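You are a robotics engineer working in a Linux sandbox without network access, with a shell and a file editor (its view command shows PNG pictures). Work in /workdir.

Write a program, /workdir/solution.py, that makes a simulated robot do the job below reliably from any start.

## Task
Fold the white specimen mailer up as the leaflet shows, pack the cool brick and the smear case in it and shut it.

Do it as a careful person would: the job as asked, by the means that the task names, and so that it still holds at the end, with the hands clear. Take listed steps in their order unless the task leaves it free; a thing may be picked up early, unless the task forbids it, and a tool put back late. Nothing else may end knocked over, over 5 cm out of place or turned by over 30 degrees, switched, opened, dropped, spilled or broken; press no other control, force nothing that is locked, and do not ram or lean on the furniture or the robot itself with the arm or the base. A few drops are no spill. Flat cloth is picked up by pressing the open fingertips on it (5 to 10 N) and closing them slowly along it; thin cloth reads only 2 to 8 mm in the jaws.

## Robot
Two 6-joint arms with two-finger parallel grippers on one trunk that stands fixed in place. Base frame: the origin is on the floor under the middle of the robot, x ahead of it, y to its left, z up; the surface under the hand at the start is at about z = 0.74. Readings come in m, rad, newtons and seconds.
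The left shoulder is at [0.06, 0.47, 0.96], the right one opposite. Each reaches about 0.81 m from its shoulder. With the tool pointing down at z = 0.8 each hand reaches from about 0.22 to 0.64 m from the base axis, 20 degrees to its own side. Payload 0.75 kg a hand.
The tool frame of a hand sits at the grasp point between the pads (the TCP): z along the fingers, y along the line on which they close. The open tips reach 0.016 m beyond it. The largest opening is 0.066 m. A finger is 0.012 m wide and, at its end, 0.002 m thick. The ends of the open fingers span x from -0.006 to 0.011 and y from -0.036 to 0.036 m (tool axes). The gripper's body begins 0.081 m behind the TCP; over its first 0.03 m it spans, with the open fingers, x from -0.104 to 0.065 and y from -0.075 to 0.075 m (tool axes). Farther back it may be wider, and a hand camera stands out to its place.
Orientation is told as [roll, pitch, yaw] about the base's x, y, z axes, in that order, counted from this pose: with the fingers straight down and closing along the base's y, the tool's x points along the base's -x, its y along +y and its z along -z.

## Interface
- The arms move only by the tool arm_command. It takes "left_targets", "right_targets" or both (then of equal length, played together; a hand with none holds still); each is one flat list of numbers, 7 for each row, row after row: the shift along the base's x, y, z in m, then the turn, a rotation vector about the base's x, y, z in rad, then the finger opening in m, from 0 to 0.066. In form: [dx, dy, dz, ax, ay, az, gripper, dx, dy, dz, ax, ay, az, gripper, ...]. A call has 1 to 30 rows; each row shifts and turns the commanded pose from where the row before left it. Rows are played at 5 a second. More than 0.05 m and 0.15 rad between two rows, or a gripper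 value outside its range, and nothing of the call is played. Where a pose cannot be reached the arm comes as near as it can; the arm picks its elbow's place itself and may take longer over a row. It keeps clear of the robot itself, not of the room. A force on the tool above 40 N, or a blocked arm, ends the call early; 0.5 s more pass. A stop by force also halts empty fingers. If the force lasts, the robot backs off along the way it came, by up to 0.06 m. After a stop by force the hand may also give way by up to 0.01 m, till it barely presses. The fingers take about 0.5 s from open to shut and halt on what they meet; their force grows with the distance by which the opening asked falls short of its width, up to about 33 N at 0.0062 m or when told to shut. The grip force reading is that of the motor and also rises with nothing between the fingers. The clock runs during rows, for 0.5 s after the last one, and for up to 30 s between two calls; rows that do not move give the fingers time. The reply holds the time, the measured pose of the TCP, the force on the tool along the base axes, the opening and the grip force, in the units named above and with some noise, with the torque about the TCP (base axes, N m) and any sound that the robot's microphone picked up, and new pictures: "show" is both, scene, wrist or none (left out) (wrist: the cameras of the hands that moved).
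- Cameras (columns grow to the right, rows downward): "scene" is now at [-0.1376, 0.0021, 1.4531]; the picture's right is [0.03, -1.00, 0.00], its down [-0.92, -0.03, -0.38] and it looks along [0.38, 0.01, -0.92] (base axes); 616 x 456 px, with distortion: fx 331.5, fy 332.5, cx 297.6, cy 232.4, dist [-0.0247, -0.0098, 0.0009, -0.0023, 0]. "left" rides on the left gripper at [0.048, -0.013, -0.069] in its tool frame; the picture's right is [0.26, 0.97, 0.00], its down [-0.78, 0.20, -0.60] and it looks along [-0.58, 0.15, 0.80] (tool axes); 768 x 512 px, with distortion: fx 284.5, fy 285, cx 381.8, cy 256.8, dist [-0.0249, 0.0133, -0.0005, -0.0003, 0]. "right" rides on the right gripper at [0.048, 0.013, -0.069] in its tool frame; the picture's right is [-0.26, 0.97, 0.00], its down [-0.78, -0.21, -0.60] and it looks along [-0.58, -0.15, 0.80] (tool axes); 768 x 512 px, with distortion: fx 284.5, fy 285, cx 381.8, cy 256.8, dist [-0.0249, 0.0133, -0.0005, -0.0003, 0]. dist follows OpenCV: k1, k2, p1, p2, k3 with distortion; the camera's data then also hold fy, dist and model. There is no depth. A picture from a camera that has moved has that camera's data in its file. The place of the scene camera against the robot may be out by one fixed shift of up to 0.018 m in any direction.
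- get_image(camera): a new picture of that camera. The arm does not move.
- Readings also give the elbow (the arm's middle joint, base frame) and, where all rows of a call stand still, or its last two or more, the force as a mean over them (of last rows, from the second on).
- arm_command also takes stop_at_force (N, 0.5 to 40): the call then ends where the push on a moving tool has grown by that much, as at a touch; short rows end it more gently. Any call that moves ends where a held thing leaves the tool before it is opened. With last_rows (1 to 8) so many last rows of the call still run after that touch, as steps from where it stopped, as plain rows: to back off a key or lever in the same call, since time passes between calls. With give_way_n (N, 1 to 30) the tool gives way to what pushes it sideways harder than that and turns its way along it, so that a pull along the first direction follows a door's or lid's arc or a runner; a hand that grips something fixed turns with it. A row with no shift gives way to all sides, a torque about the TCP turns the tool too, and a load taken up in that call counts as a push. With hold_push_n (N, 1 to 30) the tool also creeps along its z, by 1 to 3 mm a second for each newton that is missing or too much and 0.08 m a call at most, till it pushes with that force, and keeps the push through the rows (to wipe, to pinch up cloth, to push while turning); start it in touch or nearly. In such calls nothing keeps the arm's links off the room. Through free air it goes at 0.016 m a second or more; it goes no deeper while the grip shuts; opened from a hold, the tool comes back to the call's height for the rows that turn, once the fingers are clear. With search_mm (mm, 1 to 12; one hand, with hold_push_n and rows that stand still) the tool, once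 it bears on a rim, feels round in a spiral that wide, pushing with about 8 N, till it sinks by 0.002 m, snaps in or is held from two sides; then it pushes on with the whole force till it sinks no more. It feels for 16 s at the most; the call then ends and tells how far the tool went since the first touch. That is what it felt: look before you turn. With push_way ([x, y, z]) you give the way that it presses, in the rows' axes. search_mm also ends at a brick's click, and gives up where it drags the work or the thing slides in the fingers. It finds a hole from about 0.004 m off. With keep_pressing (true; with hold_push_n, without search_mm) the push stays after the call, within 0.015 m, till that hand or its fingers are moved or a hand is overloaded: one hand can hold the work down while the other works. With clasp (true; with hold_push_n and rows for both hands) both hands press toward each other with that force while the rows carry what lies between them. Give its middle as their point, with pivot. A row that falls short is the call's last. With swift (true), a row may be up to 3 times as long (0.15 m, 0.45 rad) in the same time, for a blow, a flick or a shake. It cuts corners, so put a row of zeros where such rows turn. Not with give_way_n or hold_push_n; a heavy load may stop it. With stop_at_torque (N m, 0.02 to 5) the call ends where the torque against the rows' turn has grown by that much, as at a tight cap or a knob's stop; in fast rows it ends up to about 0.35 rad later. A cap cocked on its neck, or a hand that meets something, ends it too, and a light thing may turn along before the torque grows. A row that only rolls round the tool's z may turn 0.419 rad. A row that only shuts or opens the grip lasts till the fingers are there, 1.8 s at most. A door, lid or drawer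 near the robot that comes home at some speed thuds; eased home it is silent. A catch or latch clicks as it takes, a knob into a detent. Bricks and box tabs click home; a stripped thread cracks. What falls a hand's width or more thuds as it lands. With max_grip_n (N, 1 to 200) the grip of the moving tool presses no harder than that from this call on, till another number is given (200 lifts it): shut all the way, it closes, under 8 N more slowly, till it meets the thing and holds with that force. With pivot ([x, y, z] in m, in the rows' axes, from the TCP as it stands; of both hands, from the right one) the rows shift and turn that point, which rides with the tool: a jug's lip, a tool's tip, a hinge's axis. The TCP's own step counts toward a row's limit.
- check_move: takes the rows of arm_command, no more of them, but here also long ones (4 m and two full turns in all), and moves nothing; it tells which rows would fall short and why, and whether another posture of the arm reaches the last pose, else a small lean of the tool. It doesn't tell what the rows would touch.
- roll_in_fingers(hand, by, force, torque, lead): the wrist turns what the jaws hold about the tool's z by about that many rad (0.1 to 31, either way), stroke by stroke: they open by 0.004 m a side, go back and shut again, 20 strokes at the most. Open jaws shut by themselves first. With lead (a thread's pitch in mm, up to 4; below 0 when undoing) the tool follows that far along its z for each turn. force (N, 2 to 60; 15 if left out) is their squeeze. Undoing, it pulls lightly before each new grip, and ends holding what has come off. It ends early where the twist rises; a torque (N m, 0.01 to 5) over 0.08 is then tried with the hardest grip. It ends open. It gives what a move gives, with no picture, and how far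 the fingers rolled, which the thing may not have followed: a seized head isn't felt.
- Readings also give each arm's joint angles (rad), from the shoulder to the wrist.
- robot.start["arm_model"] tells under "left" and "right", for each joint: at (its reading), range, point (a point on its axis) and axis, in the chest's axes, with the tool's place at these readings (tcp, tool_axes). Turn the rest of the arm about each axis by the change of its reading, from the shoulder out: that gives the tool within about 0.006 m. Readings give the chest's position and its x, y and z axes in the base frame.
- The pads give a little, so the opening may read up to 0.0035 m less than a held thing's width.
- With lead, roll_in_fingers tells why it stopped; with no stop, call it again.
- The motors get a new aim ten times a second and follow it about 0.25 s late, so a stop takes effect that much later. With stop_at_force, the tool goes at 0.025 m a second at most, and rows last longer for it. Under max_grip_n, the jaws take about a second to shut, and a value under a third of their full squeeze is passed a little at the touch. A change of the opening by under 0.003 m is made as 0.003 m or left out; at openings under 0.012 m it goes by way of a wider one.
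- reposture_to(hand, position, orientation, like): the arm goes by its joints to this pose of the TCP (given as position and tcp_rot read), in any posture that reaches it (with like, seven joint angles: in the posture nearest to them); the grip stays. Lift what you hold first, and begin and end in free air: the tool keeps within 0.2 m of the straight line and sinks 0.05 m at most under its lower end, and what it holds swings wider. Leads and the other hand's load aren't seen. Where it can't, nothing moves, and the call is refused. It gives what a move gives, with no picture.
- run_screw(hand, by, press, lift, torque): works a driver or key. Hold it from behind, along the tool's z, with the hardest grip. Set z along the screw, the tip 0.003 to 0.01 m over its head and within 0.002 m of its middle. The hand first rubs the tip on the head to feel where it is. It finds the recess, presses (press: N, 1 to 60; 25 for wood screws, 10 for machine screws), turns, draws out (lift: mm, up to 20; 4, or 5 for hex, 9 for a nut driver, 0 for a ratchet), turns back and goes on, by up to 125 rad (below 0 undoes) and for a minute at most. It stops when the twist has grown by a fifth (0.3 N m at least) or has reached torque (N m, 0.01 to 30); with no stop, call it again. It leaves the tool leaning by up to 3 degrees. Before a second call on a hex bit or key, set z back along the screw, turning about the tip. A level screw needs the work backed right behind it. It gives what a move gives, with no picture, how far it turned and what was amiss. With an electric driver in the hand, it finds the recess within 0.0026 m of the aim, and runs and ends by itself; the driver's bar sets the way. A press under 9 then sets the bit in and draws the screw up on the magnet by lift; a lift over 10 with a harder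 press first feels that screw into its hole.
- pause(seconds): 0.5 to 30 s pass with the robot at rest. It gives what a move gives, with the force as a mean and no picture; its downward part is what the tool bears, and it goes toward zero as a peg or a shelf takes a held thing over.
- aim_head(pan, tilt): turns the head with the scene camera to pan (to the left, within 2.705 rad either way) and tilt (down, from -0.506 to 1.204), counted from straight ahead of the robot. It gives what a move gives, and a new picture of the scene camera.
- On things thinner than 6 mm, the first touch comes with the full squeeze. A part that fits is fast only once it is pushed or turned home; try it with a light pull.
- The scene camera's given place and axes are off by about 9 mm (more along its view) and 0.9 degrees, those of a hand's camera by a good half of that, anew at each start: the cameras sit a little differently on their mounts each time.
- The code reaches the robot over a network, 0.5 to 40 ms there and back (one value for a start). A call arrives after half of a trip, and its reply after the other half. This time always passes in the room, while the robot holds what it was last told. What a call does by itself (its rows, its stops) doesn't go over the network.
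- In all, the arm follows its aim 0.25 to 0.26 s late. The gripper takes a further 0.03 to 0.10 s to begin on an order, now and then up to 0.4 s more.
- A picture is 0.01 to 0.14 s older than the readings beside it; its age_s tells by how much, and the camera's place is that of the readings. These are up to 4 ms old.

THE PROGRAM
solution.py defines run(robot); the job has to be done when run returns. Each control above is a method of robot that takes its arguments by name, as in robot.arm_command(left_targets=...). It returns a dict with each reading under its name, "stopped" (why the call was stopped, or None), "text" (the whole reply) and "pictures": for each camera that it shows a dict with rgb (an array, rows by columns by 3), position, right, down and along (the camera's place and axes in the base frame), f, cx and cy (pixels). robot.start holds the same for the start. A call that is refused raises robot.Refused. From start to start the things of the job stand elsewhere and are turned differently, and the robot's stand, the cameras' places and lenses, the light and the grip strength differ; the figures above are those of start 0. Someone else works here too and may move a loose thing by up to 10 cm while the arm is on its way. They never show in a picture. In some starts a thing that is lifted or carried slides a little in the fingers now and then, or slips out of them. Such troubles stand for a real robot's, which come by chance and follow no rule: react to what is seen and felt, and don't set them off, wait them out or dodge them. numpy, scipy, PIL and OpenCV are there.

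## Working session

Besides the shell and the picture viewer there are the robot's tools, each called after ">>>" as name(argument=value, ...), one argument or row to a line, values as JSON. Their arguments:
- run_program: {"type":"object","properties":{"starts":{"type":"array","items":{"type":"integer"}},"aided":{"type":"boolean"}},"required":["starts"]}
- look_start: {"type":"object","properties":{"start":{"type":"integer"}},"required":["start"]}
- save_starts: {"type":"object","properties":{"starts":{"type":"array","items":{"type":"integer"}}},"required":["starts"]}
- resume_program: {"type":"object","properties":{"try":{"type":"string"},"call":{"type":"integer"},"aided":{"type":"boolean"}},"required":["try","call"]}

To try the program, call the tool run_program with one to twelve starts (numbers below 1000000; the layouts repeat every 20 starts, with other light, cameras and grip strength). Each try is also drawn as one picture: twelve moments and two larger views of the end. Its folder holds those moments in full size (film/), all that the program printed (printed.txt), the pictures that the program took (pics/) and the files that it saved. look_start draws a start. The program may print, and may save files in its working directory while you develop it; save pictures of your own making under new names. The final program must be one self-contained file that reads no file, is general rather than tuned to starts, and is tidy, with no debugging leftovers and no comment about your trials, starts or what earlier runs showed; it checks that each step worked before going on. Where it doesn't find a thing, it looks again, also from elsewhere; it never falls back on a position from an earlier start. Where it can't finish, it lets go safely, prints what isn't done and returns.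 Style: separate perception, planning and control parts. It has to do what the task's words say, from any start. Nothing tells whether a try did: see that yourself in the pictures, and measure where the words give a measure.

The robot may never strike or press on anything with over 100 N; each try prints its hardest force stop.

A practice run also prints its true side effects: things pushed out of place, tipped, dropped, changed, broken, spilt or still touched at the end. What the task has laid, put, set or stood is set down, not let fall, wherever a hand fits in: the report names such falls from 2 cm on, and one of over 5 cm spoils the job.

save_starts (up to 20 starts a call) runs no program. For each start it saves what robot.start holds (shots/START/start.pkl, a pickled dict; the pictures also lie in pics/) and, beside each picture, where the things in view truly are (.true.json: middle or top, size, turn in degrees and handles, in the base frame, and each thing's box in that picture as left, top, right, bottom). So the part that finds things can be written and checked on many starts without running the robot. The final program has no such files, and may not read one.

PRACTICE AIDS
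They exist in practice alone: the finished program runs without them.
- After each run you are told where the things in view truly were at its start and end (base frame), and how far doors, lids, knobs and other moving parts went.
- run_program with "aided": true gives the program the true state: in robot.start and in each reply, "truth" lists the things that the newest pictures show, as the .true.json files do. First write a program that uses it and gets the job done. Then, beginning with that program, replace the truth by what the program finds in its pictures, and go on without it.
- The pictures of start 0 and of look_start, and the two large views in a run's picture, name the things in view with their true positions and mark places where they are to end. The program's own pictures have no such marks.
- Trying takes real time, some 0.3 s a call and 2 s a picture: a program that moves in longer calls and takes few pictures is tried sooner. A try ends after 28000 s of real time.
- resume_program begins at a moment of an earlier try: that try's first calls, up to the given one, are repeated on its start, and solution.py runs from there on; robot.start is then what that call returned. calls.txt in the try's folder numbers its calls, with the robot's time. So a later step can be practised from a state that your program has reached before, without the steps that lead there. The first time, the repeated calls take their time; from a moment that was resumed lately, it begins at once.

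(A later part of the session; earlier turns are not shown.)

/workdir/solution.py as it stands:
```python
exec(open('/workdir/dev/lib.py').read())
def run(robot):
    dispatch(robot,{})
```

```bash
cd /workdir && sed -n 1,300p src/f_fold.py
```

```text
# ======================================================================================
# The folds
# ======================================================================================

PRYING_PLACE = (0.305, 0.02, np.radians(-15))
FOLDING_PLACE = (0.405, 0.0, 0.0)
CLOSING_PLACE = (0.39, 0.0, 0.0)


class Folder(Workbench):
    """One attempt at each fold. Card keeps about 0.6 of a bend, so all creases are bent far beyond square."""

    # ---- moving the mailer ----

    def inspect(self, *creases):
        """Stands back and measures; again if the mailer is found far from where it was thought to be."""
        for _ in range(3):
            expected = self.mailer.pose
            try:
                self.stand_back(*HANDS)
            except Setback:
                self.withdraw()
                with suppress(Setback):
                    self.park()
                    self.stand_back(*HANDS)
            with suppress(Setback):
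                self.measure(*creases)
                if self.mailer.pose.near(expected, 0.04, 0.25):
                    return
        raise Unfinished("keep the mailer in view")

    def bring_to(self, place, distance=9 * MM, angle=0.06):
        goal = table_pose(*place, self.mailer.pose.p[2])
        for _ in range(4):
            if self.mailer.pose.near(goal, distance, angle):
                return
            if self.angles["left outer"] < 10:
                self.drag(goal)
            else:
                self.carry(goal)
            self.inspect()

    def drag(self, goal):
        """Drags the mailer with a fingertip of each hand, on its side flap if that is flat and else on the base."""
        start = self.mailer.pose
        u, lean = (42, 20) if self.angles["back"] < 15 else (30, 8) if self.angles["front"] < 10 else (-12, -8)
        spots = {hand: touching(mm(u, s * (125 if self.angles[f"{hand} outer"] < 10 else 37), CARD / MM),
                                attitude(lean, 17 * s, 90 * s)) for hand, s in SIDE.items()}
        for hand in HANDS:
            self.move(hand, (start @ spots[hand]).shifted(mm(0, 0, 25)), 0.0)
        self.confirm_place()
        rises = self.land({hand: start @ spots[hand] for hand in HANDS}, 7)
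        spots = {hand: spot.shifted((0, 0, rises[hand])) for hand, spot in spots.items()}
        pulls = {hand: 3 * unit((goal @ spot).p - (start @ spot).p) for hand, spot in spots.items()}
        self.rig.follow({hand: [start.toward(goal, share) @ spots[hand] for share in (0.02, 0.33, 0.66, 1, 1)] for hand in HANDS},
                        step=5 * MM, pushes={hand: [pulls[hand] + (0, 0, -7)] * 4 + [(0, 0, -4)] for hand in HANDS})
        self.mailer.pose = goal
        self.lift_off(*HANDS)

    def carry(self, goal):
        """Slides the mailer by its finished right wall."""
        grip = self.pinch_wall("right")
        self.rig.follow({"right": [self.mailer.pose.toward(goal, share) @ grip for share in (0.5, 1)]}, step=4 * MM)
        self.mailer.pose = goal
        self.let_go_wall("right")

    # ---- front and back walls ----

    def crease_back(self):
        """Gets the lid off the table; once it is, bends the back wall up by the lid's right wing."""
        self.bring_to(PRYING_PLACE)
        if (panel_poses(self.angles)["right wing"] @ mm(170, -136, 0))[2] < 9 * MM:
            return self.pry_lid()
        self.scoop_wing()
        self.lead("right", [wing_pinch(back, 6, twist) for back, twist in ((45, 10), (55, 25), (65, 30), (78, 30))], 6)
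        self.angles.update(back=40, lid=6)
        self.wait(8)
        self.lead("right", [wing_pinch(60, 6, 10), wing_pinch(45, 6)], 6)
        self.leave_wing()
        self.lift_off("left")

    def hold_middle(self):
        self.hold("left", -8, 10, attitude(-5, 22, 90), force=11)

    def pry_lid(self):
        """Buckles the lid up by pushing on the rim of its right wing, so that the wing stays off the table."""
        R, spot, outward = attitude(8, -22, 70), mm(211, -108, 0), rot_z(-0.34)[:, 0]
        corner = lowest_corner(R, OPEN, (1, 0, 0))

        def rim(back):
            return panel_poses({"back": back, "lid": min(0.8 * back, 10 + 0.2 * back)})["lid"] @ spot

        beside = placed(spot + 6 * MM * outward, R, corner)
        self.move("right", self.mailer.pose @ beside.shifted(mm(0, 0, 30)), OPEN)
        self.hold_middle()
        rise = self.land({"right": self.mailer.pose @ beside}, 3)["right"]

        def follow_rim(knots, step, weight=0):
            self.lead_braced("right", [placed(rim(back) + (0, 0, rise), R, corner) for back, _ in knots], step,
                             [force * unit(mm(56.5, -40, 0) - rim(back)) - (0, 0, weight) for back, force in knots])

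        follow_rim([(0, 8)] * 2, 2, 3.5)
        follow_rim([(3, 8), (6, 8), (10, 8), (15, 7), (20, 6), (26, 5), (32, 4), (38, 3)], 5)
        self.note("pried")
        self.wait(4)
        follow_rim([(30, 1), (22, 0), (14, 0)], 8)
        self.slide("right", *(mm((0, 0, 0), (22, -8, 0), (25, -45, 0)) @ self.mailer.pose.R.T))
        self.angles.update(back=10, lid=5)
        self.lift_off("left")

    def scoop_wing(self):
        """Scoops the raised wing up with the lower finger and pinches it."""
        def tip(v, z):
            return placed(mm(178, v, z), attitude(0, -58, 0), mm(3.5, -33, 16.5))

        self.move("right", self.mailer.pose @ tip(-175, 25), OPEN)
        self.hold_middle()
        self.lead("right", [tip(-165, 9), tip(-150, 4.5)], 5, free=True)
        self.lead("right", [tip(-123, 4.5)], 5)
        scoop = [(5, 12, 5, 17, 25, 66), (12, 15, 8, 20, 15, 66), (20, 18, 10, 25, 8, 66), (26, 18, 10, 30, 0, 26),
                 (32, 16, 8, 30, 0, 8)]
        self.lead("right", [wing_pinch(back, lid, 0, wing, 0, depth, ramp, width * MM)
                            for back, lid, wing, depth, ramp, width in scoop], 5, openings=[row[-1] * MM for row in scoop])
        self.pinch("right")

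    def reach_wing(self):
        """Brings the open right hand beside the lid's right wing; gives the pose that has the wing between the jaws."""
        back, lid = self.angles["back"], self.angles["lid"]
        around = wing_pinch(back, lid, ramp=np.interp(back + lid, (45, 65), (25, 0)), opening=0.0)
        self.move("right", self.mailer.pose @ around.shifted(mm(0, -55, 0)), 0.06)
        return around

    def pinch_wing(self, around):
        back, lid = self.angles["back"], self.angles["lid"]
        self.lead("right", [around], 8, free=True)
        self.lead("right", [wing_pinch(max(back, 52), lid, opening=0.0)], 6, openings=[0.012])
        self.pinch("right")

    def leave_wing(self):
        self.rig.grip({"right": 0.062})
        self.slide("right", *(mm((0, -45, 0), (-30, -70, 40)) @ self.mailer.pose.R.T))

    def hold_flap(self):
        self.hold("left", 0, 175, attitude(0, 28, 90), OPEN)

    def crease_front(self):
        """Holds the front wall on the table and tips the rest of the mailer up, which creases that wall."""
        self.bring_to(FOLDING_PLACE)
        around = self.reach_wing()
        self.hold("left", -78, -20, attitude(-22, 10, -90))
        self.pinch_wing(around)
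        self.lead("right", [wing_pinch(44, 6, twist, front=front)
                            for front, twist in ((10, 5), (20, 5), (35, 10), (45, 10), (53, 12), (63, 12))], 8)
        self.note("tipped")
        self.wait(12)
        self.lead("right", [wing_pinch(44, 6, front=front) for front in (55, 45, 35)], 8)
        self.lift_off("left")
        self.angles["front"] = 38
        self.move("left", rpy_pose((0.30, 0.30, 0.98), 0, 0, -1.2))
        self.lead("right", [wing_pinch(back, 6, front=front) for front, back in ((25, 44), (12, 46), (0, 49))], 8)
        self.angles.update(front=32, back=42)
        self.leave_wing()

    def press_home(self, hand, pose, push):
        """Presses till the hand has sunk to the pose, since card gives way slowly, and lets the crease take."""
        for harder in np.arange(1.0, 2.3, 0.12):
            self.lead(hand, [pose], 2, [harder * np.array(push)])
            self.wait(1.5)
            if self.trail(hand)[2] < 1.5 * MM:
                break
        self.note("home", harder)
        self.lead(hand, [pose], 2, [0.6 * harder * np.array(push)])
        self.wait(8)

    def fold_back(self, further):
        """Presses the back wall far over with the upright lid."""
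        self.bring_to(FOLDING_PLACE)
        around = self.reach_wing()
        self.hold_flap()
        self.pinch_wing(around)
        self.lead("right", [wing_pinch(*row) for row in ((70, 6, 5), (100, 6, 16), (120, -2, 28))
                            if row[0] > min(self.angles["back"], 110)], 7)
        self.check_pinch("right")
        self.angles.update({"back": 87, "lid": -25, "left back ear": -18, "right back ear": -18})
        knots = [(127, -17, 20, 12), (134, -35, 10, 9), (141, -50, 5, 7)]
        self.lead("right", [wing_pinch(*row[:3]) for row in knots], 3, [(0, 0, -row[3]) for row in knots])
        self.press_home("right", wing_pinch(151 + further, -55, 6 + further), (0, 0, -8))
        self.lead("right", [wing_pinch(*row) for row in ((135, -47), (110, -38))], 8)
        self.leave_wing()
        self.lift_off("left")

    def fold_front(self, further):
        """Pushes the front wall far over."""
        self.bring_to(FOLDING_PLACE)
        self.hold_flap()
        start = self.angles["front"]
        first = front_push(start, -16, 0.056)
        self.move("right", self.mailer.pose @ first.shifted(mm(-8, 0, 25)), 0.056)
        self.lead("right", [first.shifted(mm(-8, 0, 0)), first.shifted(mm(-2, 0, 0))], 6, free=True)
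        knots = [(angle, -18, 0.056, 4, angle) for angle in (36, 50, 65, 80, 95) if angle > start]
        knots += [(110, -22, 0.05, 4, 115), (125, -25, 0.04, 5, 135), (138, -28, 0.035, 8, 152)]
        self.lead("right", [front_push(*row[:3]) for row in knots], 5,
                  [force * rot_y(np.radians(way))[:, 2] for *_, force, way in knots], [row[2] for row in knots])
        self.angles.update({"front": 88, "left front ear": -13, "right front ear": -13})
        self.press_home("right", front_push(150 + further, -28, 0.035), (2.6, 0, -9.7))
        self.lead("right", [front_push(*row, 0.035) for row in ((125, -25), (110, -22), (95, -20), (75, -20))], 10)
        self.slide("right", mm(0, 0, 40))
        self.lift_off("left")

    def square_walls(self, further):
        """Nudges the walls upright again: folding the ears in leaves them leaning out."""
        self.bring_to(FOLDING_PLACE, 13 * MM, 0.08)
        self.hold_flap()
        if self.angles["front"] < 87:
            first = front_push(self.angles["front"] - 5, -12, 0.05)
            self.move("right", self.mailer.pose @ first.shifted(mm(-5, 0, 25)), 0.05)
            self.lead("right", [first.shifted(mm(-5, 0, 0))], 6, free=True)
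            self.lead("right", [front_push(93 + further, -12, 0.05)], 3, [(1.5, 0, 0)])
            self.lead("right", [first, first.shifted(mm(0, 0, 30))], 8, free=True)
            self.angles["front"] = 89
        if self.angles["back"] < 87:
            lid = self.angles["lid"]
            self.lead("right", [self.reach_wing()], 8, free=True)
            self.lead("right", [wing_pinch(94 + further, lid + 12, opening=0.06)], 4)
            self.lead("right", [wing_pinch(90, lid, opening=0.0)], 8, free=True)
            self.angles["back"] = 88
            self.leave_wing()
        self.lift_off("left")

    # ---- ears ----

    # Where the fingertip touches an ear, and rows of: the ear's angle, the hand's lean toward u and outward, its yaw.
    EAR_SWEEPS = {
        "back": ((78, 139), [(-38, 12, 54, 90), (-10, 3, 48, 90), (25, -6, 42, 90), (50, -14, 26, 85), (75, -24, 12, 80),
                             (100, -31, 5, 85), (130, -33, 3, 90), (156, -33, 3, 90)]),
        "front": ((-80, 140), [(-38, 2, 45, 90), (30, 0, 45, 90), (70, 0, 38, 90), (100, 0, 22, 90), (130, 0, 8, 90),
                               (159, 0, 3, 90)]),
    }

    def fold_ears(self, hand, further):
        self.bring_to(FOLDING_PLACE)
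        other, s = OTHER[hand], -SIDE[hand]
        self.hold(other, 0, 120 * s, attitude(0, 28 * s, 90 * s), OPEN, 16)
        for wall in ("back", "front"):
            if self.angles[f"{hand} {wall} ear"] < 85:
                self.fold_ear(hand, wall, further)
        self.lift_off(other)

    def fold_ear(self, hand, wall, further):
        """Sweeps an ear far in with a fingertip."""
        s, ear = SIDE[hand], f"{hand} {wall} ear"
        (u, v), knots = self.EAR_SWEEPS[wall]

        def touch(angle, lean_u, lean_v, yaw):
            return against({**self.angles, wall: 87, ear: angle}, ear, (u, s * v), attitude(lean_u, s * lean_v, -s * yaw))

        deepest, *last = knots[-1]
        path = [touch(*row) for row in between(knots, 3)[:-1] if row[0] > self.angles[ear] - 36]
        self.move(hand, self.mailer.pose @ path[0] @ Pose(mm(0, 0, -40)), 0.0)
        self.lead(hand, path[:1], 8, free=True)
        self.lead(hand, path[1:] + [touch(deepest + further, *last)], 5)
        self.angles[ear] = 90
        self.wait(10)
        self.lead(hand, [touch(135, *last), touch(110, *last), touch(110, *last) @ Pose(mm(0, 0, -50))], 10, free=True)

    # ---- side walls ----

    def hold_base(self, hand):
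        self.bring_to(FOLDING_PLACE, 13 * MM, 0.08)
        s = SIDE[hand]
        self.hold(hand, -16, 37 * s, attitude(0, 19 * s, 90 * s))

    def pry_flap(self, hand):
        """Buckles a side flap up by pushing on its end, so that the end stays off the table."""
        s, inner = SIDE[hand], f"{hand} inner"
        out, R = np.array([0, s, 0.0]), attitude(0, 18 * s, 0)

        def rim(outer, rest):
            return under_edge(flap_angles(hand, outer, rest / 2, rest / 2), inner, (0, s * 220.4), R, 0.04, out)

        def push(outer, rest):
            return 7 * unit(s * mm(0, 98, 0) - rim(outer, rest) @ lowest_corner(R, 0.04, out))

        self.hold_base(OTHER[hand])
        beside = self.mailer.pose @ rim(0, 0).shifted(7 * MM * out)
        self.move(hand, beside.shifted(mm(0, 0, 20)), 0.04)
        level = (0, 0, self.land({hand: beside}, 3)[hand])
        self.lead_braced(hand, [rim(0, 0).shifted(level)] * 3, 2, [(0, -7 * s, -2)])
        arc = ((2, 3), (4, 9), (6, 16), (5, 24), (3, 32), (1, 40), (0, 48))
        self.lead_braced(hand, [rim(*row).shifted(level) for row in arc], 3, [push(*row) for row in arc])
        self.angles.update(flap_angles(hand, 0, 8, 10))
        self.wait(3)
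        self.note("pried")
        self.lead_braced(hand, [rim(*arc[-1])] * 2, 6, [(0, 0, 0)])
        self.slide(hand, self.mailer.pose.R @ (0.03 * out))
        self.lift_off(OTHER[hand])

    def raise_flap(self, hand):
```

```bash
cd /workdir && sed -n 300,540p src/f_fold.py; cat src/g_job.py
```

```text
    def raise_flap(self, hand):
        """Slips a finger under the flap's end and lifts the outer wall up against the ears."""
        s, inner = SIDE[hand], f"{hand} inner"
        out, R = np.array([0, s, 0.0]), attitude(0, 42 * s, 0)

        def tip(v, z):
            return placed(mm(0, s * v, z), R, lowest_corner(R, 0.04, out))

        def touch(*angles):
            return against(flap_angles(hand, *angles), inner, (-5, s * 208), R, 0.04, out)

        self.hold_base(OTHER[hand])
        self.move(hand, self.mailer.pose @ tip(240, 25), 0.04)
        self.lead(hand, [tip(231, 9), tip(228, 4)], 4, free=True)
        self.lead(hand, [tip(205, 4)], 3, [-2 * out])
        self.lead(hand, [touch(*row) for row in ((5, 18, 6), (20, 20, 8), (40, 21, 9), (55, 21, 9), (70, 21, 9), (85, 21, 9),
                                                 (90, 26, 12), (90, 36, 15))], 7)
        self.angles.update(flap_angles(hand, 48, 14, 16))
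        self.wait(5)
        self.lead(hand, [touch(*row) for row in ((85, 24, 7), (60, 22, 5), (35, 18, 3))], 12, free=True)
        self.draw_back(hand, 0.03)
        self.lift_off(OTHER[hand])

    def is_rolled(self, hand):
        return self.angles[f"{hand} outer"] > 82 and self.angles[f"{hand} inner"] > 85

    def close_side(self, hand):
        """Rolls a side flap in; once it is in, latches it."""
        if self.is_rolled(hand):
            return self.latch_flap(hand)
        if min(self.angles["front"], self.angles["back"]) < 81:
            return self.square_walls(0)
        self.hold_base(OTHER[hand])
        self.rig.sounds.clear()
        self.roll_flap(hand)
        self.hook_flap(hand)

    def roll_flap(self, hand):
        """Rolls the inner wall over and down with one finger while the other backs the outer wall."""
        s, outer, inner = SIDE[hand], f"{hand} outer", f"{hand} inner"
        inward = np.array([0, -s, 0.0])

        def touch(*row):
            R = attitude(-18, s * row[3], 0)
            return against(flap_angles(hand, *row[:3]), inner, (-12, s * 208), R, 0.056, inward)

        def astride(v, z, outside, lean=0):
            R, opening = attitude(-18, s * lean, 0), (outside - v) * MM / np.cos(np.radians(lean))
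            return placed(mm(-12, s * v, z), R, lowest_corner(R, opening, inward)), opening

        if self.angles[inner] < 40:
            path = [touch(*row) for row in ((35, 18, 3, 15), (60, 24, 8, 15), (88, 25, 9, 15), (90, 38, 15, 15),
                                            (90, 55, 15, 15), (90, 70, 15, 15))]
            self.move(hand, self.mailer.pose @ path[0].shifted(mm(0, 0, 25)), 0.056)
            self.lead(hand, path[:1], 8, free=True)
            self.lead(hand, path[1:], 6)
            self.note("level")
        else:
            pose, opening = astride(50, 64, 101, 18)
            pose = panel_poses({outer: 90})[outer].inverse() @ pose
            walls = [panel_poses({outer: angle})[outer] for angle in np.linspace(min(self.angles[outer], 80) - 8, 90, 5)]
            self.move(hand, self.mailer.pose @ walls[0] @ pose @ Pose(mm(0, 0, -45)), opening)
            self.lead(hand, [walls[0] @ pose], 6)
            self.note("astride")
            self.lead(hand, [wall @ pose for wall in walls], 4, [0.6 * k * wall.R[:, 2] for k, wall in enumerate(walls)])
            self.note("upright")
        knots = [(48, 63, 100.6, 15, 1), (79, 62, 101, 22, 5), (79, 52, 101, 15, 12), (78, 38, 101, 5, 7),
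                 (77, 22, 101, 0, 4), (76, 14, 101, 0, 2), (87, 12, 100, 0, 0)]
        poses, openings = zip(*[astride(*row[:4]) for row in knots])
        self.lead(hand, poses, 2, [(0, 0, -row[4]) for row in knots], openings)
        self.angles.update(flap_angles(hand, 90, 81, 99))
        self.note("down")

    def has_clicked(self):
        return self.rig.sounds.count("click") >= 2

    def hook_flap(self, hand):
        """Grips the double wall and rocks the hand inward, which shears the inner wall's tabs down into their slots."""
        self.lead(hand, [wall_grip(hand, 33)], 6, openings=[0.016], free=True)
        self.rig.grip({hand: 0.0}, max_grip_n=20)
        self.note("gripped")
        self.lift_off(OTHER[hand])
        self.stand_back(OTHER[hand])
        for _ in range(4):
            self.rig.grip({hand: 0.0}, max_grip_n=30)
            self.lead(hand, [wall_grip(hand, 33, rock) for rock in (0, 12, 24)], 2, [(0, 0, -10)])
            self.note("rocked")
            self.relax(hand)
            if self.has_clicked():
                break
            self.rig.grip({hand: self.rig.arms[hand].width + 5 * MM})
            self.lead(hand, [wall_grip(hand, 33)], 4, openings=[0.014], free=True)
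        self.rig.grip({hand: 0.03}, max_grip_n=200)
        self.lead(hand, [wall_grip(hand, 45), wall_grip(hand, 85)], 10, openings=[0.036], free=True)

    def latch_flap(self, hand):
        """Presses on the inner wall's top till both tabs have clicked."""
        self.bear_on_wall(hand, 0, 85, 62)
        for force in (15, 19, 23, 27):
            self.note("pressed")
            if not self.has_clicked():
                self.rig.follow({hand: [self.rig.goal(hand)] * 2}, pushes={hand: (0, 0, -force)})
        self.lift_off(hand)

    # ---- packing ----

    def set_aside(self, item):
        """Moves an item out of the room that the folding needs."""
        self.pick(item)
        hand = item.hand
        others = [other.pose.p for other in self.items if other.pose is not None]
        spots = [table_pose(x, 0.44 * SIDE[hand], turn, self.mailer.pose.p[2])
                 for x in (0.36, 0.30, 0.44, 0.50) for turn in np.radians(np.arange(0, 360, 30))]
        spot = max((spot for spot in spots if all(np.linalg.norm(spot.p - p) > 0.11 for p in others)),
                   key=lambda spot: min(0.4, *(ease(hand, (spot @ item.grip).shifted((0, 0, z))) for z in (0, 0.08)))
                   - 0.02 * (spot @ item.grip).gap(self.rig.tool(hand))[1] - abs(spot.p[0] - 0.36))
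        self.slide(hand, mm(0, 0, 35))
        self.move(hand, (spot @ item.grip).shifted(mm(0, 0, 30)))
        self.set_down(item, spot)

    def pack(self, item):
        """Lays an item in the middle of the mailer, on what is in there already, with its length from side to side."""
        self.pick(item)
        hand = item.hand
        self.slide(hand, mm(0, 0, 85))
        self.check_load(hand, item)
        self.stand_back(OTHER[hand])
        self.measure()
        u, v, level = -MM, 0.0, CARD
        for below in filter(self.is_packed, self.items):
            u, v = np.clip((self.mailer.pose.inverse() @ below.pose.p)[:2], mm(-7, -20), mm(5, 20))
            level += below.size[2]
        spot = max((table_pose(u, v, turn, level) for turn in (-np.pi / 2, np.pi / 2)),
                   key=lambda spot: -SIDE[hand] * (spot @ item.grip).R[1, 2])
        tool = spot @ item.grip
        self.approach(hand, tool.shifted(mm(-8, 0, 85)), None)
        self.check_load(hand, item)
        self.lead(hand, [tool.shifted(mm(-4, 0, 45)), tool.shifted(mm(0, 0, 18))], 8, free=True)
        self.set_down(item, self.mailer.pose @ spot)

    def is_packed(self, item):
        return item.pose is not None and (np.abs(self.mailer.pose.inverse() @ item.pose.p)[:2] < mm(42, 62)).all()

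    # ---- the lid ----

    def turn_flap(self, hand, name, grip, deepest, rest):
        """Pinches a flap of the lid with the hand at `grip` (in the flat blank) and turns it about its crease."""
        def pinch(angle):
            return panel_poses({**self.angles, name: angle})[name] @ grip

        start, away = max(self.angles[name], 22), Pose(mm(0, 0, -55))
        self.move(hand, self.mailer.pose @ pinch(start) @ away, 0.06)
        self.lead(hand, [pinch(start)], 8, free=True)
        self.pinch(hand)
        self.lead(hand, [pinch(angle) for angle in np.linspace(start, deepest, 9)[1:]], 8)
        self.angles[name] = rest
        self.wait(6)
        self.lead(hand, [pinch(angle) for angle in np.linspace(deepest, rest, 4)[1:]], 10)
        self.rig.grip({hand: 0.03})
        self.lead(hand, [pinch(rest) @ away], 10, free=True)

    def hold_wall(self, hand):
        self.bring_to(CLOSING_PLACE, 11 * MM)
        self.lead(hand, [self.pinch_wall(hand)], 2, [(0, 0, -8)])

    def fold_tuck(self, further):
        self.hold_wall("left")
        grip = placed(mm(243, -50, 1.4), rot_z(np.radians(24)) @ attitude(0, -90, 180))
        self.turn_flap("right", "tuck", grip, 115 + further, 66)
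        self.let_go_wall("left")

    def fold_wing(self, hand, further):
        """Turns a wing in, then squeezes it far over toward the lid."""
        s, wing = SIDE[hand], f"{hand} wing"
        self.hold_wall(OTHER[hand])
        R = attitude(0, 90 * s, 0)
        if self.angles[wing] < 50:
            self.turn_flap(hand, wing, placed(mm(162, s * 111, 1.4), rot_z(np.radians(-35 * s)) @ R), 104, 58)
        lid = panel_poses(self.angles)["lid"]

        def pad(v, z, opening):
            return lid @ placed(mm(178, s * v, z), R, TIP + (0, np.sign(R[2, 1]) * opening * MM / 2, 0))

        def go(knots, step, free=False):
            self.lead(hand, [pad(*row) for row in knots], step, openings=[row[2] * MM for row in knots], free=free)

        squeezed = 2 + 49.4 * np.sin(np.radians(157 + further))
        self.move(hand, self.mailer.pose @ pad(150, 26, 60), 0.06)
        go([(125, 26, 60)], 8, True)
        go([(105, 28, 60), (92, 34, 60), (78, 36, 56), (50, 33, 45), (36, 31, 38)], 5)
        go([(36, squeezed, squeezed)], 3)
        self.angles[wing] = 91
        self.wait(6)
        go([(36, 45, 48), (45, 61, 66), (45, 61, 66), (150, 61, 66)], 8, True)
        self.let_go_wall(OTHER[hand])

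    def shut_lid(self):
        """Pulls the lid down with one finger while the other turns the tuck flap in behind the front wall."""
        def hand_attitude(lid, tilt):
            return rot_y(np.radians(-tilt)) @ attitude(0, np.interp(lid, (0, 50), (35, 6)), -90)

        def pull(lid, tilt, opening=OPEN):
            return against({**self.angles, "lid": lid}, "lid", (212, 0), hand_attitude(lid, tilt), opening, (1, 0, 0))

        def astride(lid, tuck, depth):
            poses = panel_poses({**self.angles, "lid": lid, "tuck": tuck})
            behind, before = poses["lid"] @ mm(210, 0, 0), poses["tuck"] @ mm(TUCK_U / MM + depth, 0, 0)
            across = behind - before
            R, opening = hand_attitude(lid, np.degrees(np.arctan2(across[2], across[0]))), np.linalg.norm(across)
            return placed(before, R, lowest_corner(R, opening, (-1, 0, 0))), opening

        self.bring_to(CLOSING_PLACE, 11 * MM)
        self.bear_on_wall("right", -15, 92, 68)
        start = self.angles["lid"]
        first = pull(start - 10, 0)
        self.move("left", self.mailer.pose @ first @ Pose(mm(0, 0, -70)), OPEN)
        self.lead("left", [first], 8, free=True)
        self.angles["back"] = 89
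        if start < 68:
            arc = [lid for lid in (0, 15, 30, 45) if lid > start] + [54]
            self.lead("left", [pull(lid, 0) for lid in arc], 6, [-2.3 * rot_y(np.radians(-lid))[:, 0] for lid in arc])
            self.angles["lid"] = 40
            self.note("pulled")
            poses, openings = zip(*[astride(54, *row) for row in ((66, 34), (85, 36), (100, 36), (116, 36))])
            self.lead("left", poses, 4, [(-1, 0, -2), (1, 0, -3), (1.5, 0, -3), (1.8, 0, -3)], openings)
            self.note("turned")
            push = self.insist("left")
            self.note("insisted", push)
            poses, openings = zip(*[astride(*row) for row in ((62, 114, 33), (70, 104, 27), (76, 94, 20))])
            self.lead("left", poses, 3, [push * (0.7, 0.7, 1), (0.5, 0, -2.5), (0, 0, -2)], openings)
            self.note("entered")
        self.lead("left", [pull(78, 20, 0.06), pull(82, 10, 0.06)], 5, [(0, 0, -1.5)], [0.06])
        push = self.insist("left") * (1, 1, 0)
        self.note("low", push)
        self.angles.update(lid=90, tuck=88)
        self.lift_off("right")
        self.lead("left", [pull(91, 5, 0.06)] * 2, 4, [push - (0, 0, 4), push - (0, 0, 10)])
        self.wait(4)
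        self.lift_off("left")


# ======================================================================================
# The job
# ======================================================================================

WALLS = ("front", "back", "lid")
EARS = tuple(f"{side} {wall} ear" for side in HANDS for wall in ("back", "front"))
FOLDING_HALF_WIDTH = 0.31


class Job(Folder):
    """The steps in the leaflet's order; each is attempted till the pictures show that it is done."""

    def note(self, *args):
        pass

    def achieve(self, aim, attempt, done, creases=(), tries=5):
        """`attempt` and `done` are told how many attempts have gone before."""
        for number in range(tries):
            if done(number):
                return
            try:
                attempt(number)
            except Setback as setback:
                print(f"Setback while trying to {aim}: {setback}")
                self.withdraw()
            if creases:
                self.inspect(*creases)
        if not done(tries):
            raise Unfinished(aim)

    def bend(self, aim, attempt, least, creases):
        """Gets creases to their least angles; each new attempt bends further, and is let off with a little less."""
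        self.achieve(aim, lambda number: attempt(3 * min(number, 2)),
                     lambda number: all(self.angles[crease] > angle - max(number - 1, 0) for crease, angle in least.items()),
                     {*least, *creases})

    def prepare(self):
        self.achieve("find the mailer", lambda _: self.survey(), lambda _: self.mailer is not None)
        for item in self.items:
            self.achieve(f"find the {item.name}", lambda _: self.find(item), lambda _: item.pose is not None)
        for item in self.items:
            self.achieve(f"set the {item.name} aside", lambda _: self.set_aside(item),
                         lambda _: item.pose is not None and np.abs(item.points()[:, 1]).min() > FOLDING_HALF_WIDTH, tries=8)

    def walls(self):
        self.achieve("crease the back wall", lambda _: self.crease_back(), lambda _: self.angles["back"] > 28,
                     ("back", "lid"), tries=10)
        self.bend("crease the front wall", lambda _: self.crease_front(), {"front": 20}, WALLS)
        self.bend("fold the back wall up", self.fold_back, {"back": 82}, WALLS)
        self.bend("fold the front wall up", self.fold_front, {"front": 84}, WALLS + EARS)

    def ears(self):
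        for hand in HANDS:
            self.bend(f"fold the {hand} ears in", lambda further: self.fold_ears(hand, further),
                      {f"{hand} back ear": 84, f"{hand} front ear": 84}, WALLS)
        self.bend("stand the walls upright", self.square_walls, {"front": 85, "back": 85}, WALLS)

    def side(self, hand):
        outer, inner = f"{hand} outer", f"{hand} inner"

        def end_is_raised(_):
            return (panel_poses(self.angles)[inner] @ (0, SIDE[hand] * INNER_END, 0))[2] > 7 * MM or self.angles[outer] > 25

        def latched(number):
            return self.is_rolled(hand) and number > (1 if self.has_clicked() else 5)

        self.achieve(f"lift the {hand} flap", lambda _: self.pry_flap(hand), end_is_raised, (outer, inner))
        self.bend(f"raise the {hand} wall", lambda _: self.raise_flap(hand), {outer: 25}, [inner])
        self.achieve(f"latch the {hand} wall", lambda _: self.close_side(hand), latched, (*WALLS, outer, inner), tries=9)
        self.angles.update(flap_angles(hand, 90, 88, 92))

    def packing(self):
        for item in self.items:
            self.achieve(f"pack the {item.name}", lambda _: self.pack(item), lambda _: self.is_packed(item), WALLS, tries=8)

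    def closing(self):
        self.bend("fold the tuck flap", self.fold_tuck, {"tuck": 52}, ["lid"])
        for hand in ("right", "left"):
            self.bend(f"fold the {hand} wing in", lambda further: self.fold_wing(hand, further), {f"{hand} wing": 86}, ["lid"])
        self.achieve("shut the lid", lambda _: self.shut_lid(), lambda _: self.angles["back"] + self.angles["lid"] > 174,
                     (*WALLS, "tuck"))

    def work(self):
        self.prepare()
        self.walls()
        self.ears()
        self.side("right")
        self.side("left")
        self.packing()
        self.closing()

    def clear_hands(self):
        """Puts down what is still carried and takes the hands away from the work."""
        self.withdraw()
        for item in filter(None, map(self.load, HANDS)):
            with suppress(Setback):
                self.set_aside(item)
        with suppress(Setback):
            self.park()


def run(robot):
    job = Job(Rig(robot))
    try:
        job.work()
        print("The mailer is folded, packed and shut.")
    except Unfinished as aim:
        print(f"Not done: could not {aim}, nor what comes after it.")
    job.clear_hands()
```

```bash
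cd /workdir && cat dev/dry.py dev/build.py dev/edge.sh dev/log.py dev/ed.py; ls runs | tail -8; ls snaps | tail -3
```

```text
"""dry run of solution.py on a kinematic stand-in: python3 dev/dry.py"""
import os,sys,time; os.makedirs('/tmp/dry',exist_ok=True); os.chdir('/tmp/dry')
G={'__name__':'dry'}; exec(compile(open(sys.argv[1] if len(sys.argv)>1 else '/workdir/solution.py').read(),'solution.py','exec'),G); globals().update({k:v for k,v in G.items() if k!='__name__'})
class Mock:
    class Refused(Exception): pass
    def __init__(s): s.pose={h:parked(h) for h in HANDS}; s.w={h:OPEN for h in HANDS}; s.q={h:None for h in HANDS}; s.t=0; s.start=s.reply()
    def reply(s,**k):
        r=dict(time_s=s.t,stopped=None,text='',truth=[],pictures={},**k)
        for h in HANDS:
            q=inverse(h,s.pose[h],s.q[h]); s.q[h]=q
            r.update({h+'_position':s.pose[h].p,h+'_tcp_rot':Rotation.from_matrix(s.pose[h].R@FINGERS_DOWN).as_euler('xyz'),h+'_joint angles':np.insert(q,2,0),h+'_width':max(s.w[h],0.002),h+'_contact_force':np.zeros(3),h+'_torque':np.zeros(3),h+'_grip_force':0})
        return r
    def arm_command(s,**k):
        for h in HANDS:
            for row in np.reshape(k.get(h+'_targets',[]),(-1,7)):
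                assert np.linalg.norm(row[:3])<=0.05 and np.linalg.norm(row[3:6])<=0.15
                s.pose[h]=Pose(s.pose[h].p+row[:3],rot_vec(row[3:6])@s.pose[h].R); s.w[h]=row[6]; s.q[h]=inverse(h,s.pose[h],s.q[h])
        s.t+=1; return s.reply()
    def pause(s,**k): return s.reply()
    def aim_head(s,**k): return s.reply()
m=Mock()
Arm.SAG=Arm.DRAG=Arm.DRAG_BY_LOAD=np.zeros(6); Arm.STIFFNESS=np.full(6,1e9)
def adopt(rig):
    for h,a in rig.arms.items():
        m.pose[h]=a.aim; m.w[h]=a.grip; m.q[h]=None
    rig.take(m.reply())
    for a in rig.arms.values(): a.restart()
_res,_load=G['resume'],G['load']
def resume2(*a): rig=_res(*a); adopt(rig); return rig
def load2(*a): rig,k=_load(*a); adopt(rig); return rig,k
G['resume'],G['load']=resume2,load2
G['snap']=G['tell']=lambda *a,**k:None
Dev.measure=Dev.confirm_place=Dev.look_at=Dev.st=Dev.note=lambda *a,**k:None
L0=eval(os.environ.get('LAYOUT','((0.3375,0.004,0.04),(0.305,0.377,-2.0),(0.434,-0.285,2.06))'))
def find(s,it): it.pose=table_pose(*L0[1+s.items.index(it)])
def _sv(s): s.mailer=Mailer(table_pose(*L0[0],0.7404))
Dev.survey=_sv; Dev.find=find; Rig.look=lambda s,c:None
Dev.load=lambda s,h:next((i for i in s.items if i.hand==h),None)
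_latch=Dev.latch_flap
def latch(s,h): s.rig.sounds+=['click']*2; _latch(s,h)
Dev.latch_flap=latch
_play=Rig.play
def play(s,paths,grips=None,*a,**k):
    import traceback
    where=[f'{f.name}:{f.lineno}' for f in traceback.extract_stack() if ('solution' in f.filename or 'job' in f.filename or '/f_' in f.filename or '/g_' in f.filename) and f.name not in('lead','move')][-2:]; names=' '.join(where)
    for h,p in paths.items():
        g=np.broadcast_to((grips or {}).get(h,s.arms[h].grip),len(p)); q=np.array(p); msg=[]
        if q[:,4].min()<0.22: msg.append(f'pitch {q[:,4].min():.2f}')
        if min(map(joint_margin,q))<0.1: msg.append(f'margin {min(map(joint_margin,q)):.2f} {q[np.argmin(list(map(joint_margin,q)))]}')
        far=max(np.linalg.norm(forward(h,x)@(0,0,-0.2)-shoulder(h)) for x in q)
        if far>0.585: msg.append(f'reach {far:.3f}')
        o=OTHER[h]; og=[]
        for i,(x,w) in enumerate(zip(q,g)):
            T=forward(h,x); S=T@np.vstack([b.skin for b in hand_solids(h,round(w*1000))[2:]]); A=hand_skin(h,T,w)
            oq=paths[o][min(i,len(paths[o])-1)] if o in paths else s.joints(o); L=forward(o,oq).inverse()@A
            og.append((S[:,2].min()-0.74,np.maximum(A[:,0]-PLATFORM_FRONT,A[:,2]-PLATFORM_TOP).min(),((LEAFLET_FOOT-A[:,0])*0.87+(A[:,2]-0.74)*0.48).min(),min(b.distances(L).min() for b in hand_solids(o,round(s.arms[o].grip*1000)))-0.012))
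        for n,v in zip(('table','platform','leaflet','hand'),np.min(og,0)):
            if v<0.007: msg.append(f'{n} {v*1000:.0f}')
        N=G['NOTES']
        if callable(N.get('B')) and N['B']() is not None:
            cl=box_cloud(N['A']()); Bi=N['B']().inverse(); W={}
            for x,w in list(zip(q,g))[::2]+[(q[-1],g[-1])]:
                for kk,v in gaps(h,Bi@forward(h,x),w*1000,cl,0.4).items():
                    if "/" in kk and kk.split("/")[1] not in ("table","platform") and (kk[0]!="f" or kk.split('/')[1] in ('lid','tuck','RW','LW') and 'wing' not in names and 'lid' not in names and 'back' not in names and 'square' not in names): W[kk]=min(W.get(kk,99),v)
            msg+=[f'{k}={v:.0f}' for k,v in W.items() if v<5]
        if msg: print('\n  !',names,h,*msg,end='')
    return _play(s,paths,grips,*a,**k)
Rig.play=play
_sp=Rig.solve_path
def sp(s,hand,poses):
    try: return _sp(s,hand,poses)
    except Unfinished:
        q=s.joints(hand); print("  from",q)
        for p in poses[::max(1,len(poses)//6)]+poses[-1:]:
            q=inverse(hand,p,q); print("    ",p.p.round(3),q)
        raise
Rig.solve_path=sp
if os.environ.get('SEED'):
    seed=int(os.environ['SEED']); rng=np.random.default_rng(seed)
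    def bring(s,place,distance=Dev.bring_to.__defaults__[0],angle=Dev.bring_to.__defaults__[1]):
        a=seed//2*np.pi/4; s.mailer.pose=table_pose(place[0]+distance*np.cos(a),place[1]+distance*np.sin(a),place[2]+angle*(1 if seed%2 else -1),0.7404)
        if s.angles['lid']<-5: s.angles['lid']=rng.choice(getattr(s,'lids',[-46,-24]))
    _cl=Dev.closing
    def cl(s): s.angles['lid']=-40; _cl(s)
    Dev.closing=cl
    if os.environ.get('ONLY'):
        def only(s):
            s.survey(); s.angles.update({c:90 for c in CREASES if c.split()[-1] not in ('wing','tuck')}); s.closing()
        Dev.work=only
    Dev.bring_to=bring
t=time.time(); G['run'](m); print('dry ok',m.t,'calls',round(time.time()-t,1),'s')
"""python3 dev/build.py [out]: joins src into one self-contained file"""
import glob,re,sys
text=''.join(open(f).read() for f in sorted(glob.glob('/workdir/src/[a-g]_*.py')))
text=text.replace('    def note(self, *args):\n        pass\n\n','')
text=re.sub(r'^ *self\.note\(.*\)\n','',text,flags=re.M)
text=re.sub(r'\n{4,}','\n\n\n',text)
assert 'note(' not in text
compile(text,'solution.py','exec')
open(sys.argv[1] if len(sys.argv)>1 else '/workdir/solution.py','w').write(text)
print(len(text.split('\n')),'lines; longest',max(map(len,text.split('\n'))))
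#!/bin/bash
# dry runs with the mailer at the rim of what bring_to lets pass
cd /workdir; seq 0 15 | OMP_NUM_THREADS=1 xargs -P2 -I{} sh -c 'SEED={} python3 dev/dry.py > /tmp/edge{}.txt 2>&1'
for i in $(seq 0 15); do grep -E "body|lump|cam|wrist|hand|platform|leaflet|table|margin|pitch|reach |Error|line|UNF" /tmp/edge$i.txt | sed "s/^/$i /"; done
"""python3 dev/log.py RUN a b [a b ...]: tips in the believed box frame, errors, forces, widths"""
import os,sys; RUN='/workdir/runs/'+sys.argv[1].replace('runs/',''); os.chdir('/tmp')
exec(open('/workdir/dev/lib.py').read())
L=pickle.load(open(RUN+'/log.pkl','rb')); S=pickle.load(open(RUN+'/states.pkl','rb')); R=np.array(sys.argv[2:],int).reshape(-1,2)
f=lambda v,n=0:','.join(f'{x:.{n}f}' for x in v)
for e in L:
    if any(a<=e['n']<=b for a,b in R):
        d=_rich(S[min(k for k in S if k>=e['n'])]); B=d['notes']['B']; cal=d['cal']; out=[]
        for h in HANDS:
            T=forward(h,e[h]['q']+cal[h][:6]); G=forward(h,d['arms'][h]['goal']+cal[h][:6]); t=B.inverse()@T@TIP*1000; err=t-B.inverse()@G@TIP*1000
            out.append(f"{h[0].upper() if h in e['moved'] else h[0]} {f(t)}"+(f" e{f(err,1)}" if abs(err).max()>0.5 else '')+f" F{f(e[h]['F'])}"+(f" w{e[h]['w']*1000:.1f}" if 'w' in e[h] and h in e['moved'] else '')+' |')
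        print(e['n'],*out,'' if e['ok'] is True or e['ok'] is None else 'STOP')
def sub(path,old,new):
    p='/workdir/src/'+path if path[0]!='/' else path; s=open(p).read(); assert s.count(old)==1,(path,s.count(old),old[:70]); open(p,'w').write(s.replace(old,new))
def between(path,start,end,new):
    """replace from `start` up to (not including) `end`; end None = end of file"""
    p='/workdir/src/'+path if path[0]!='/' else path; s=open(p).read(); assert s.count(start)==1,(path,s.count(start),start); a=s.index(start); b=len(s) if end is None else s.index(end,a+1); open(p,'w').write(s[:a]+new+s[b:])
080_start16
081_start3
082_start0
082_start10
082_start15
082_start4
082_start7
082_start8
s072
s073
src_070
```

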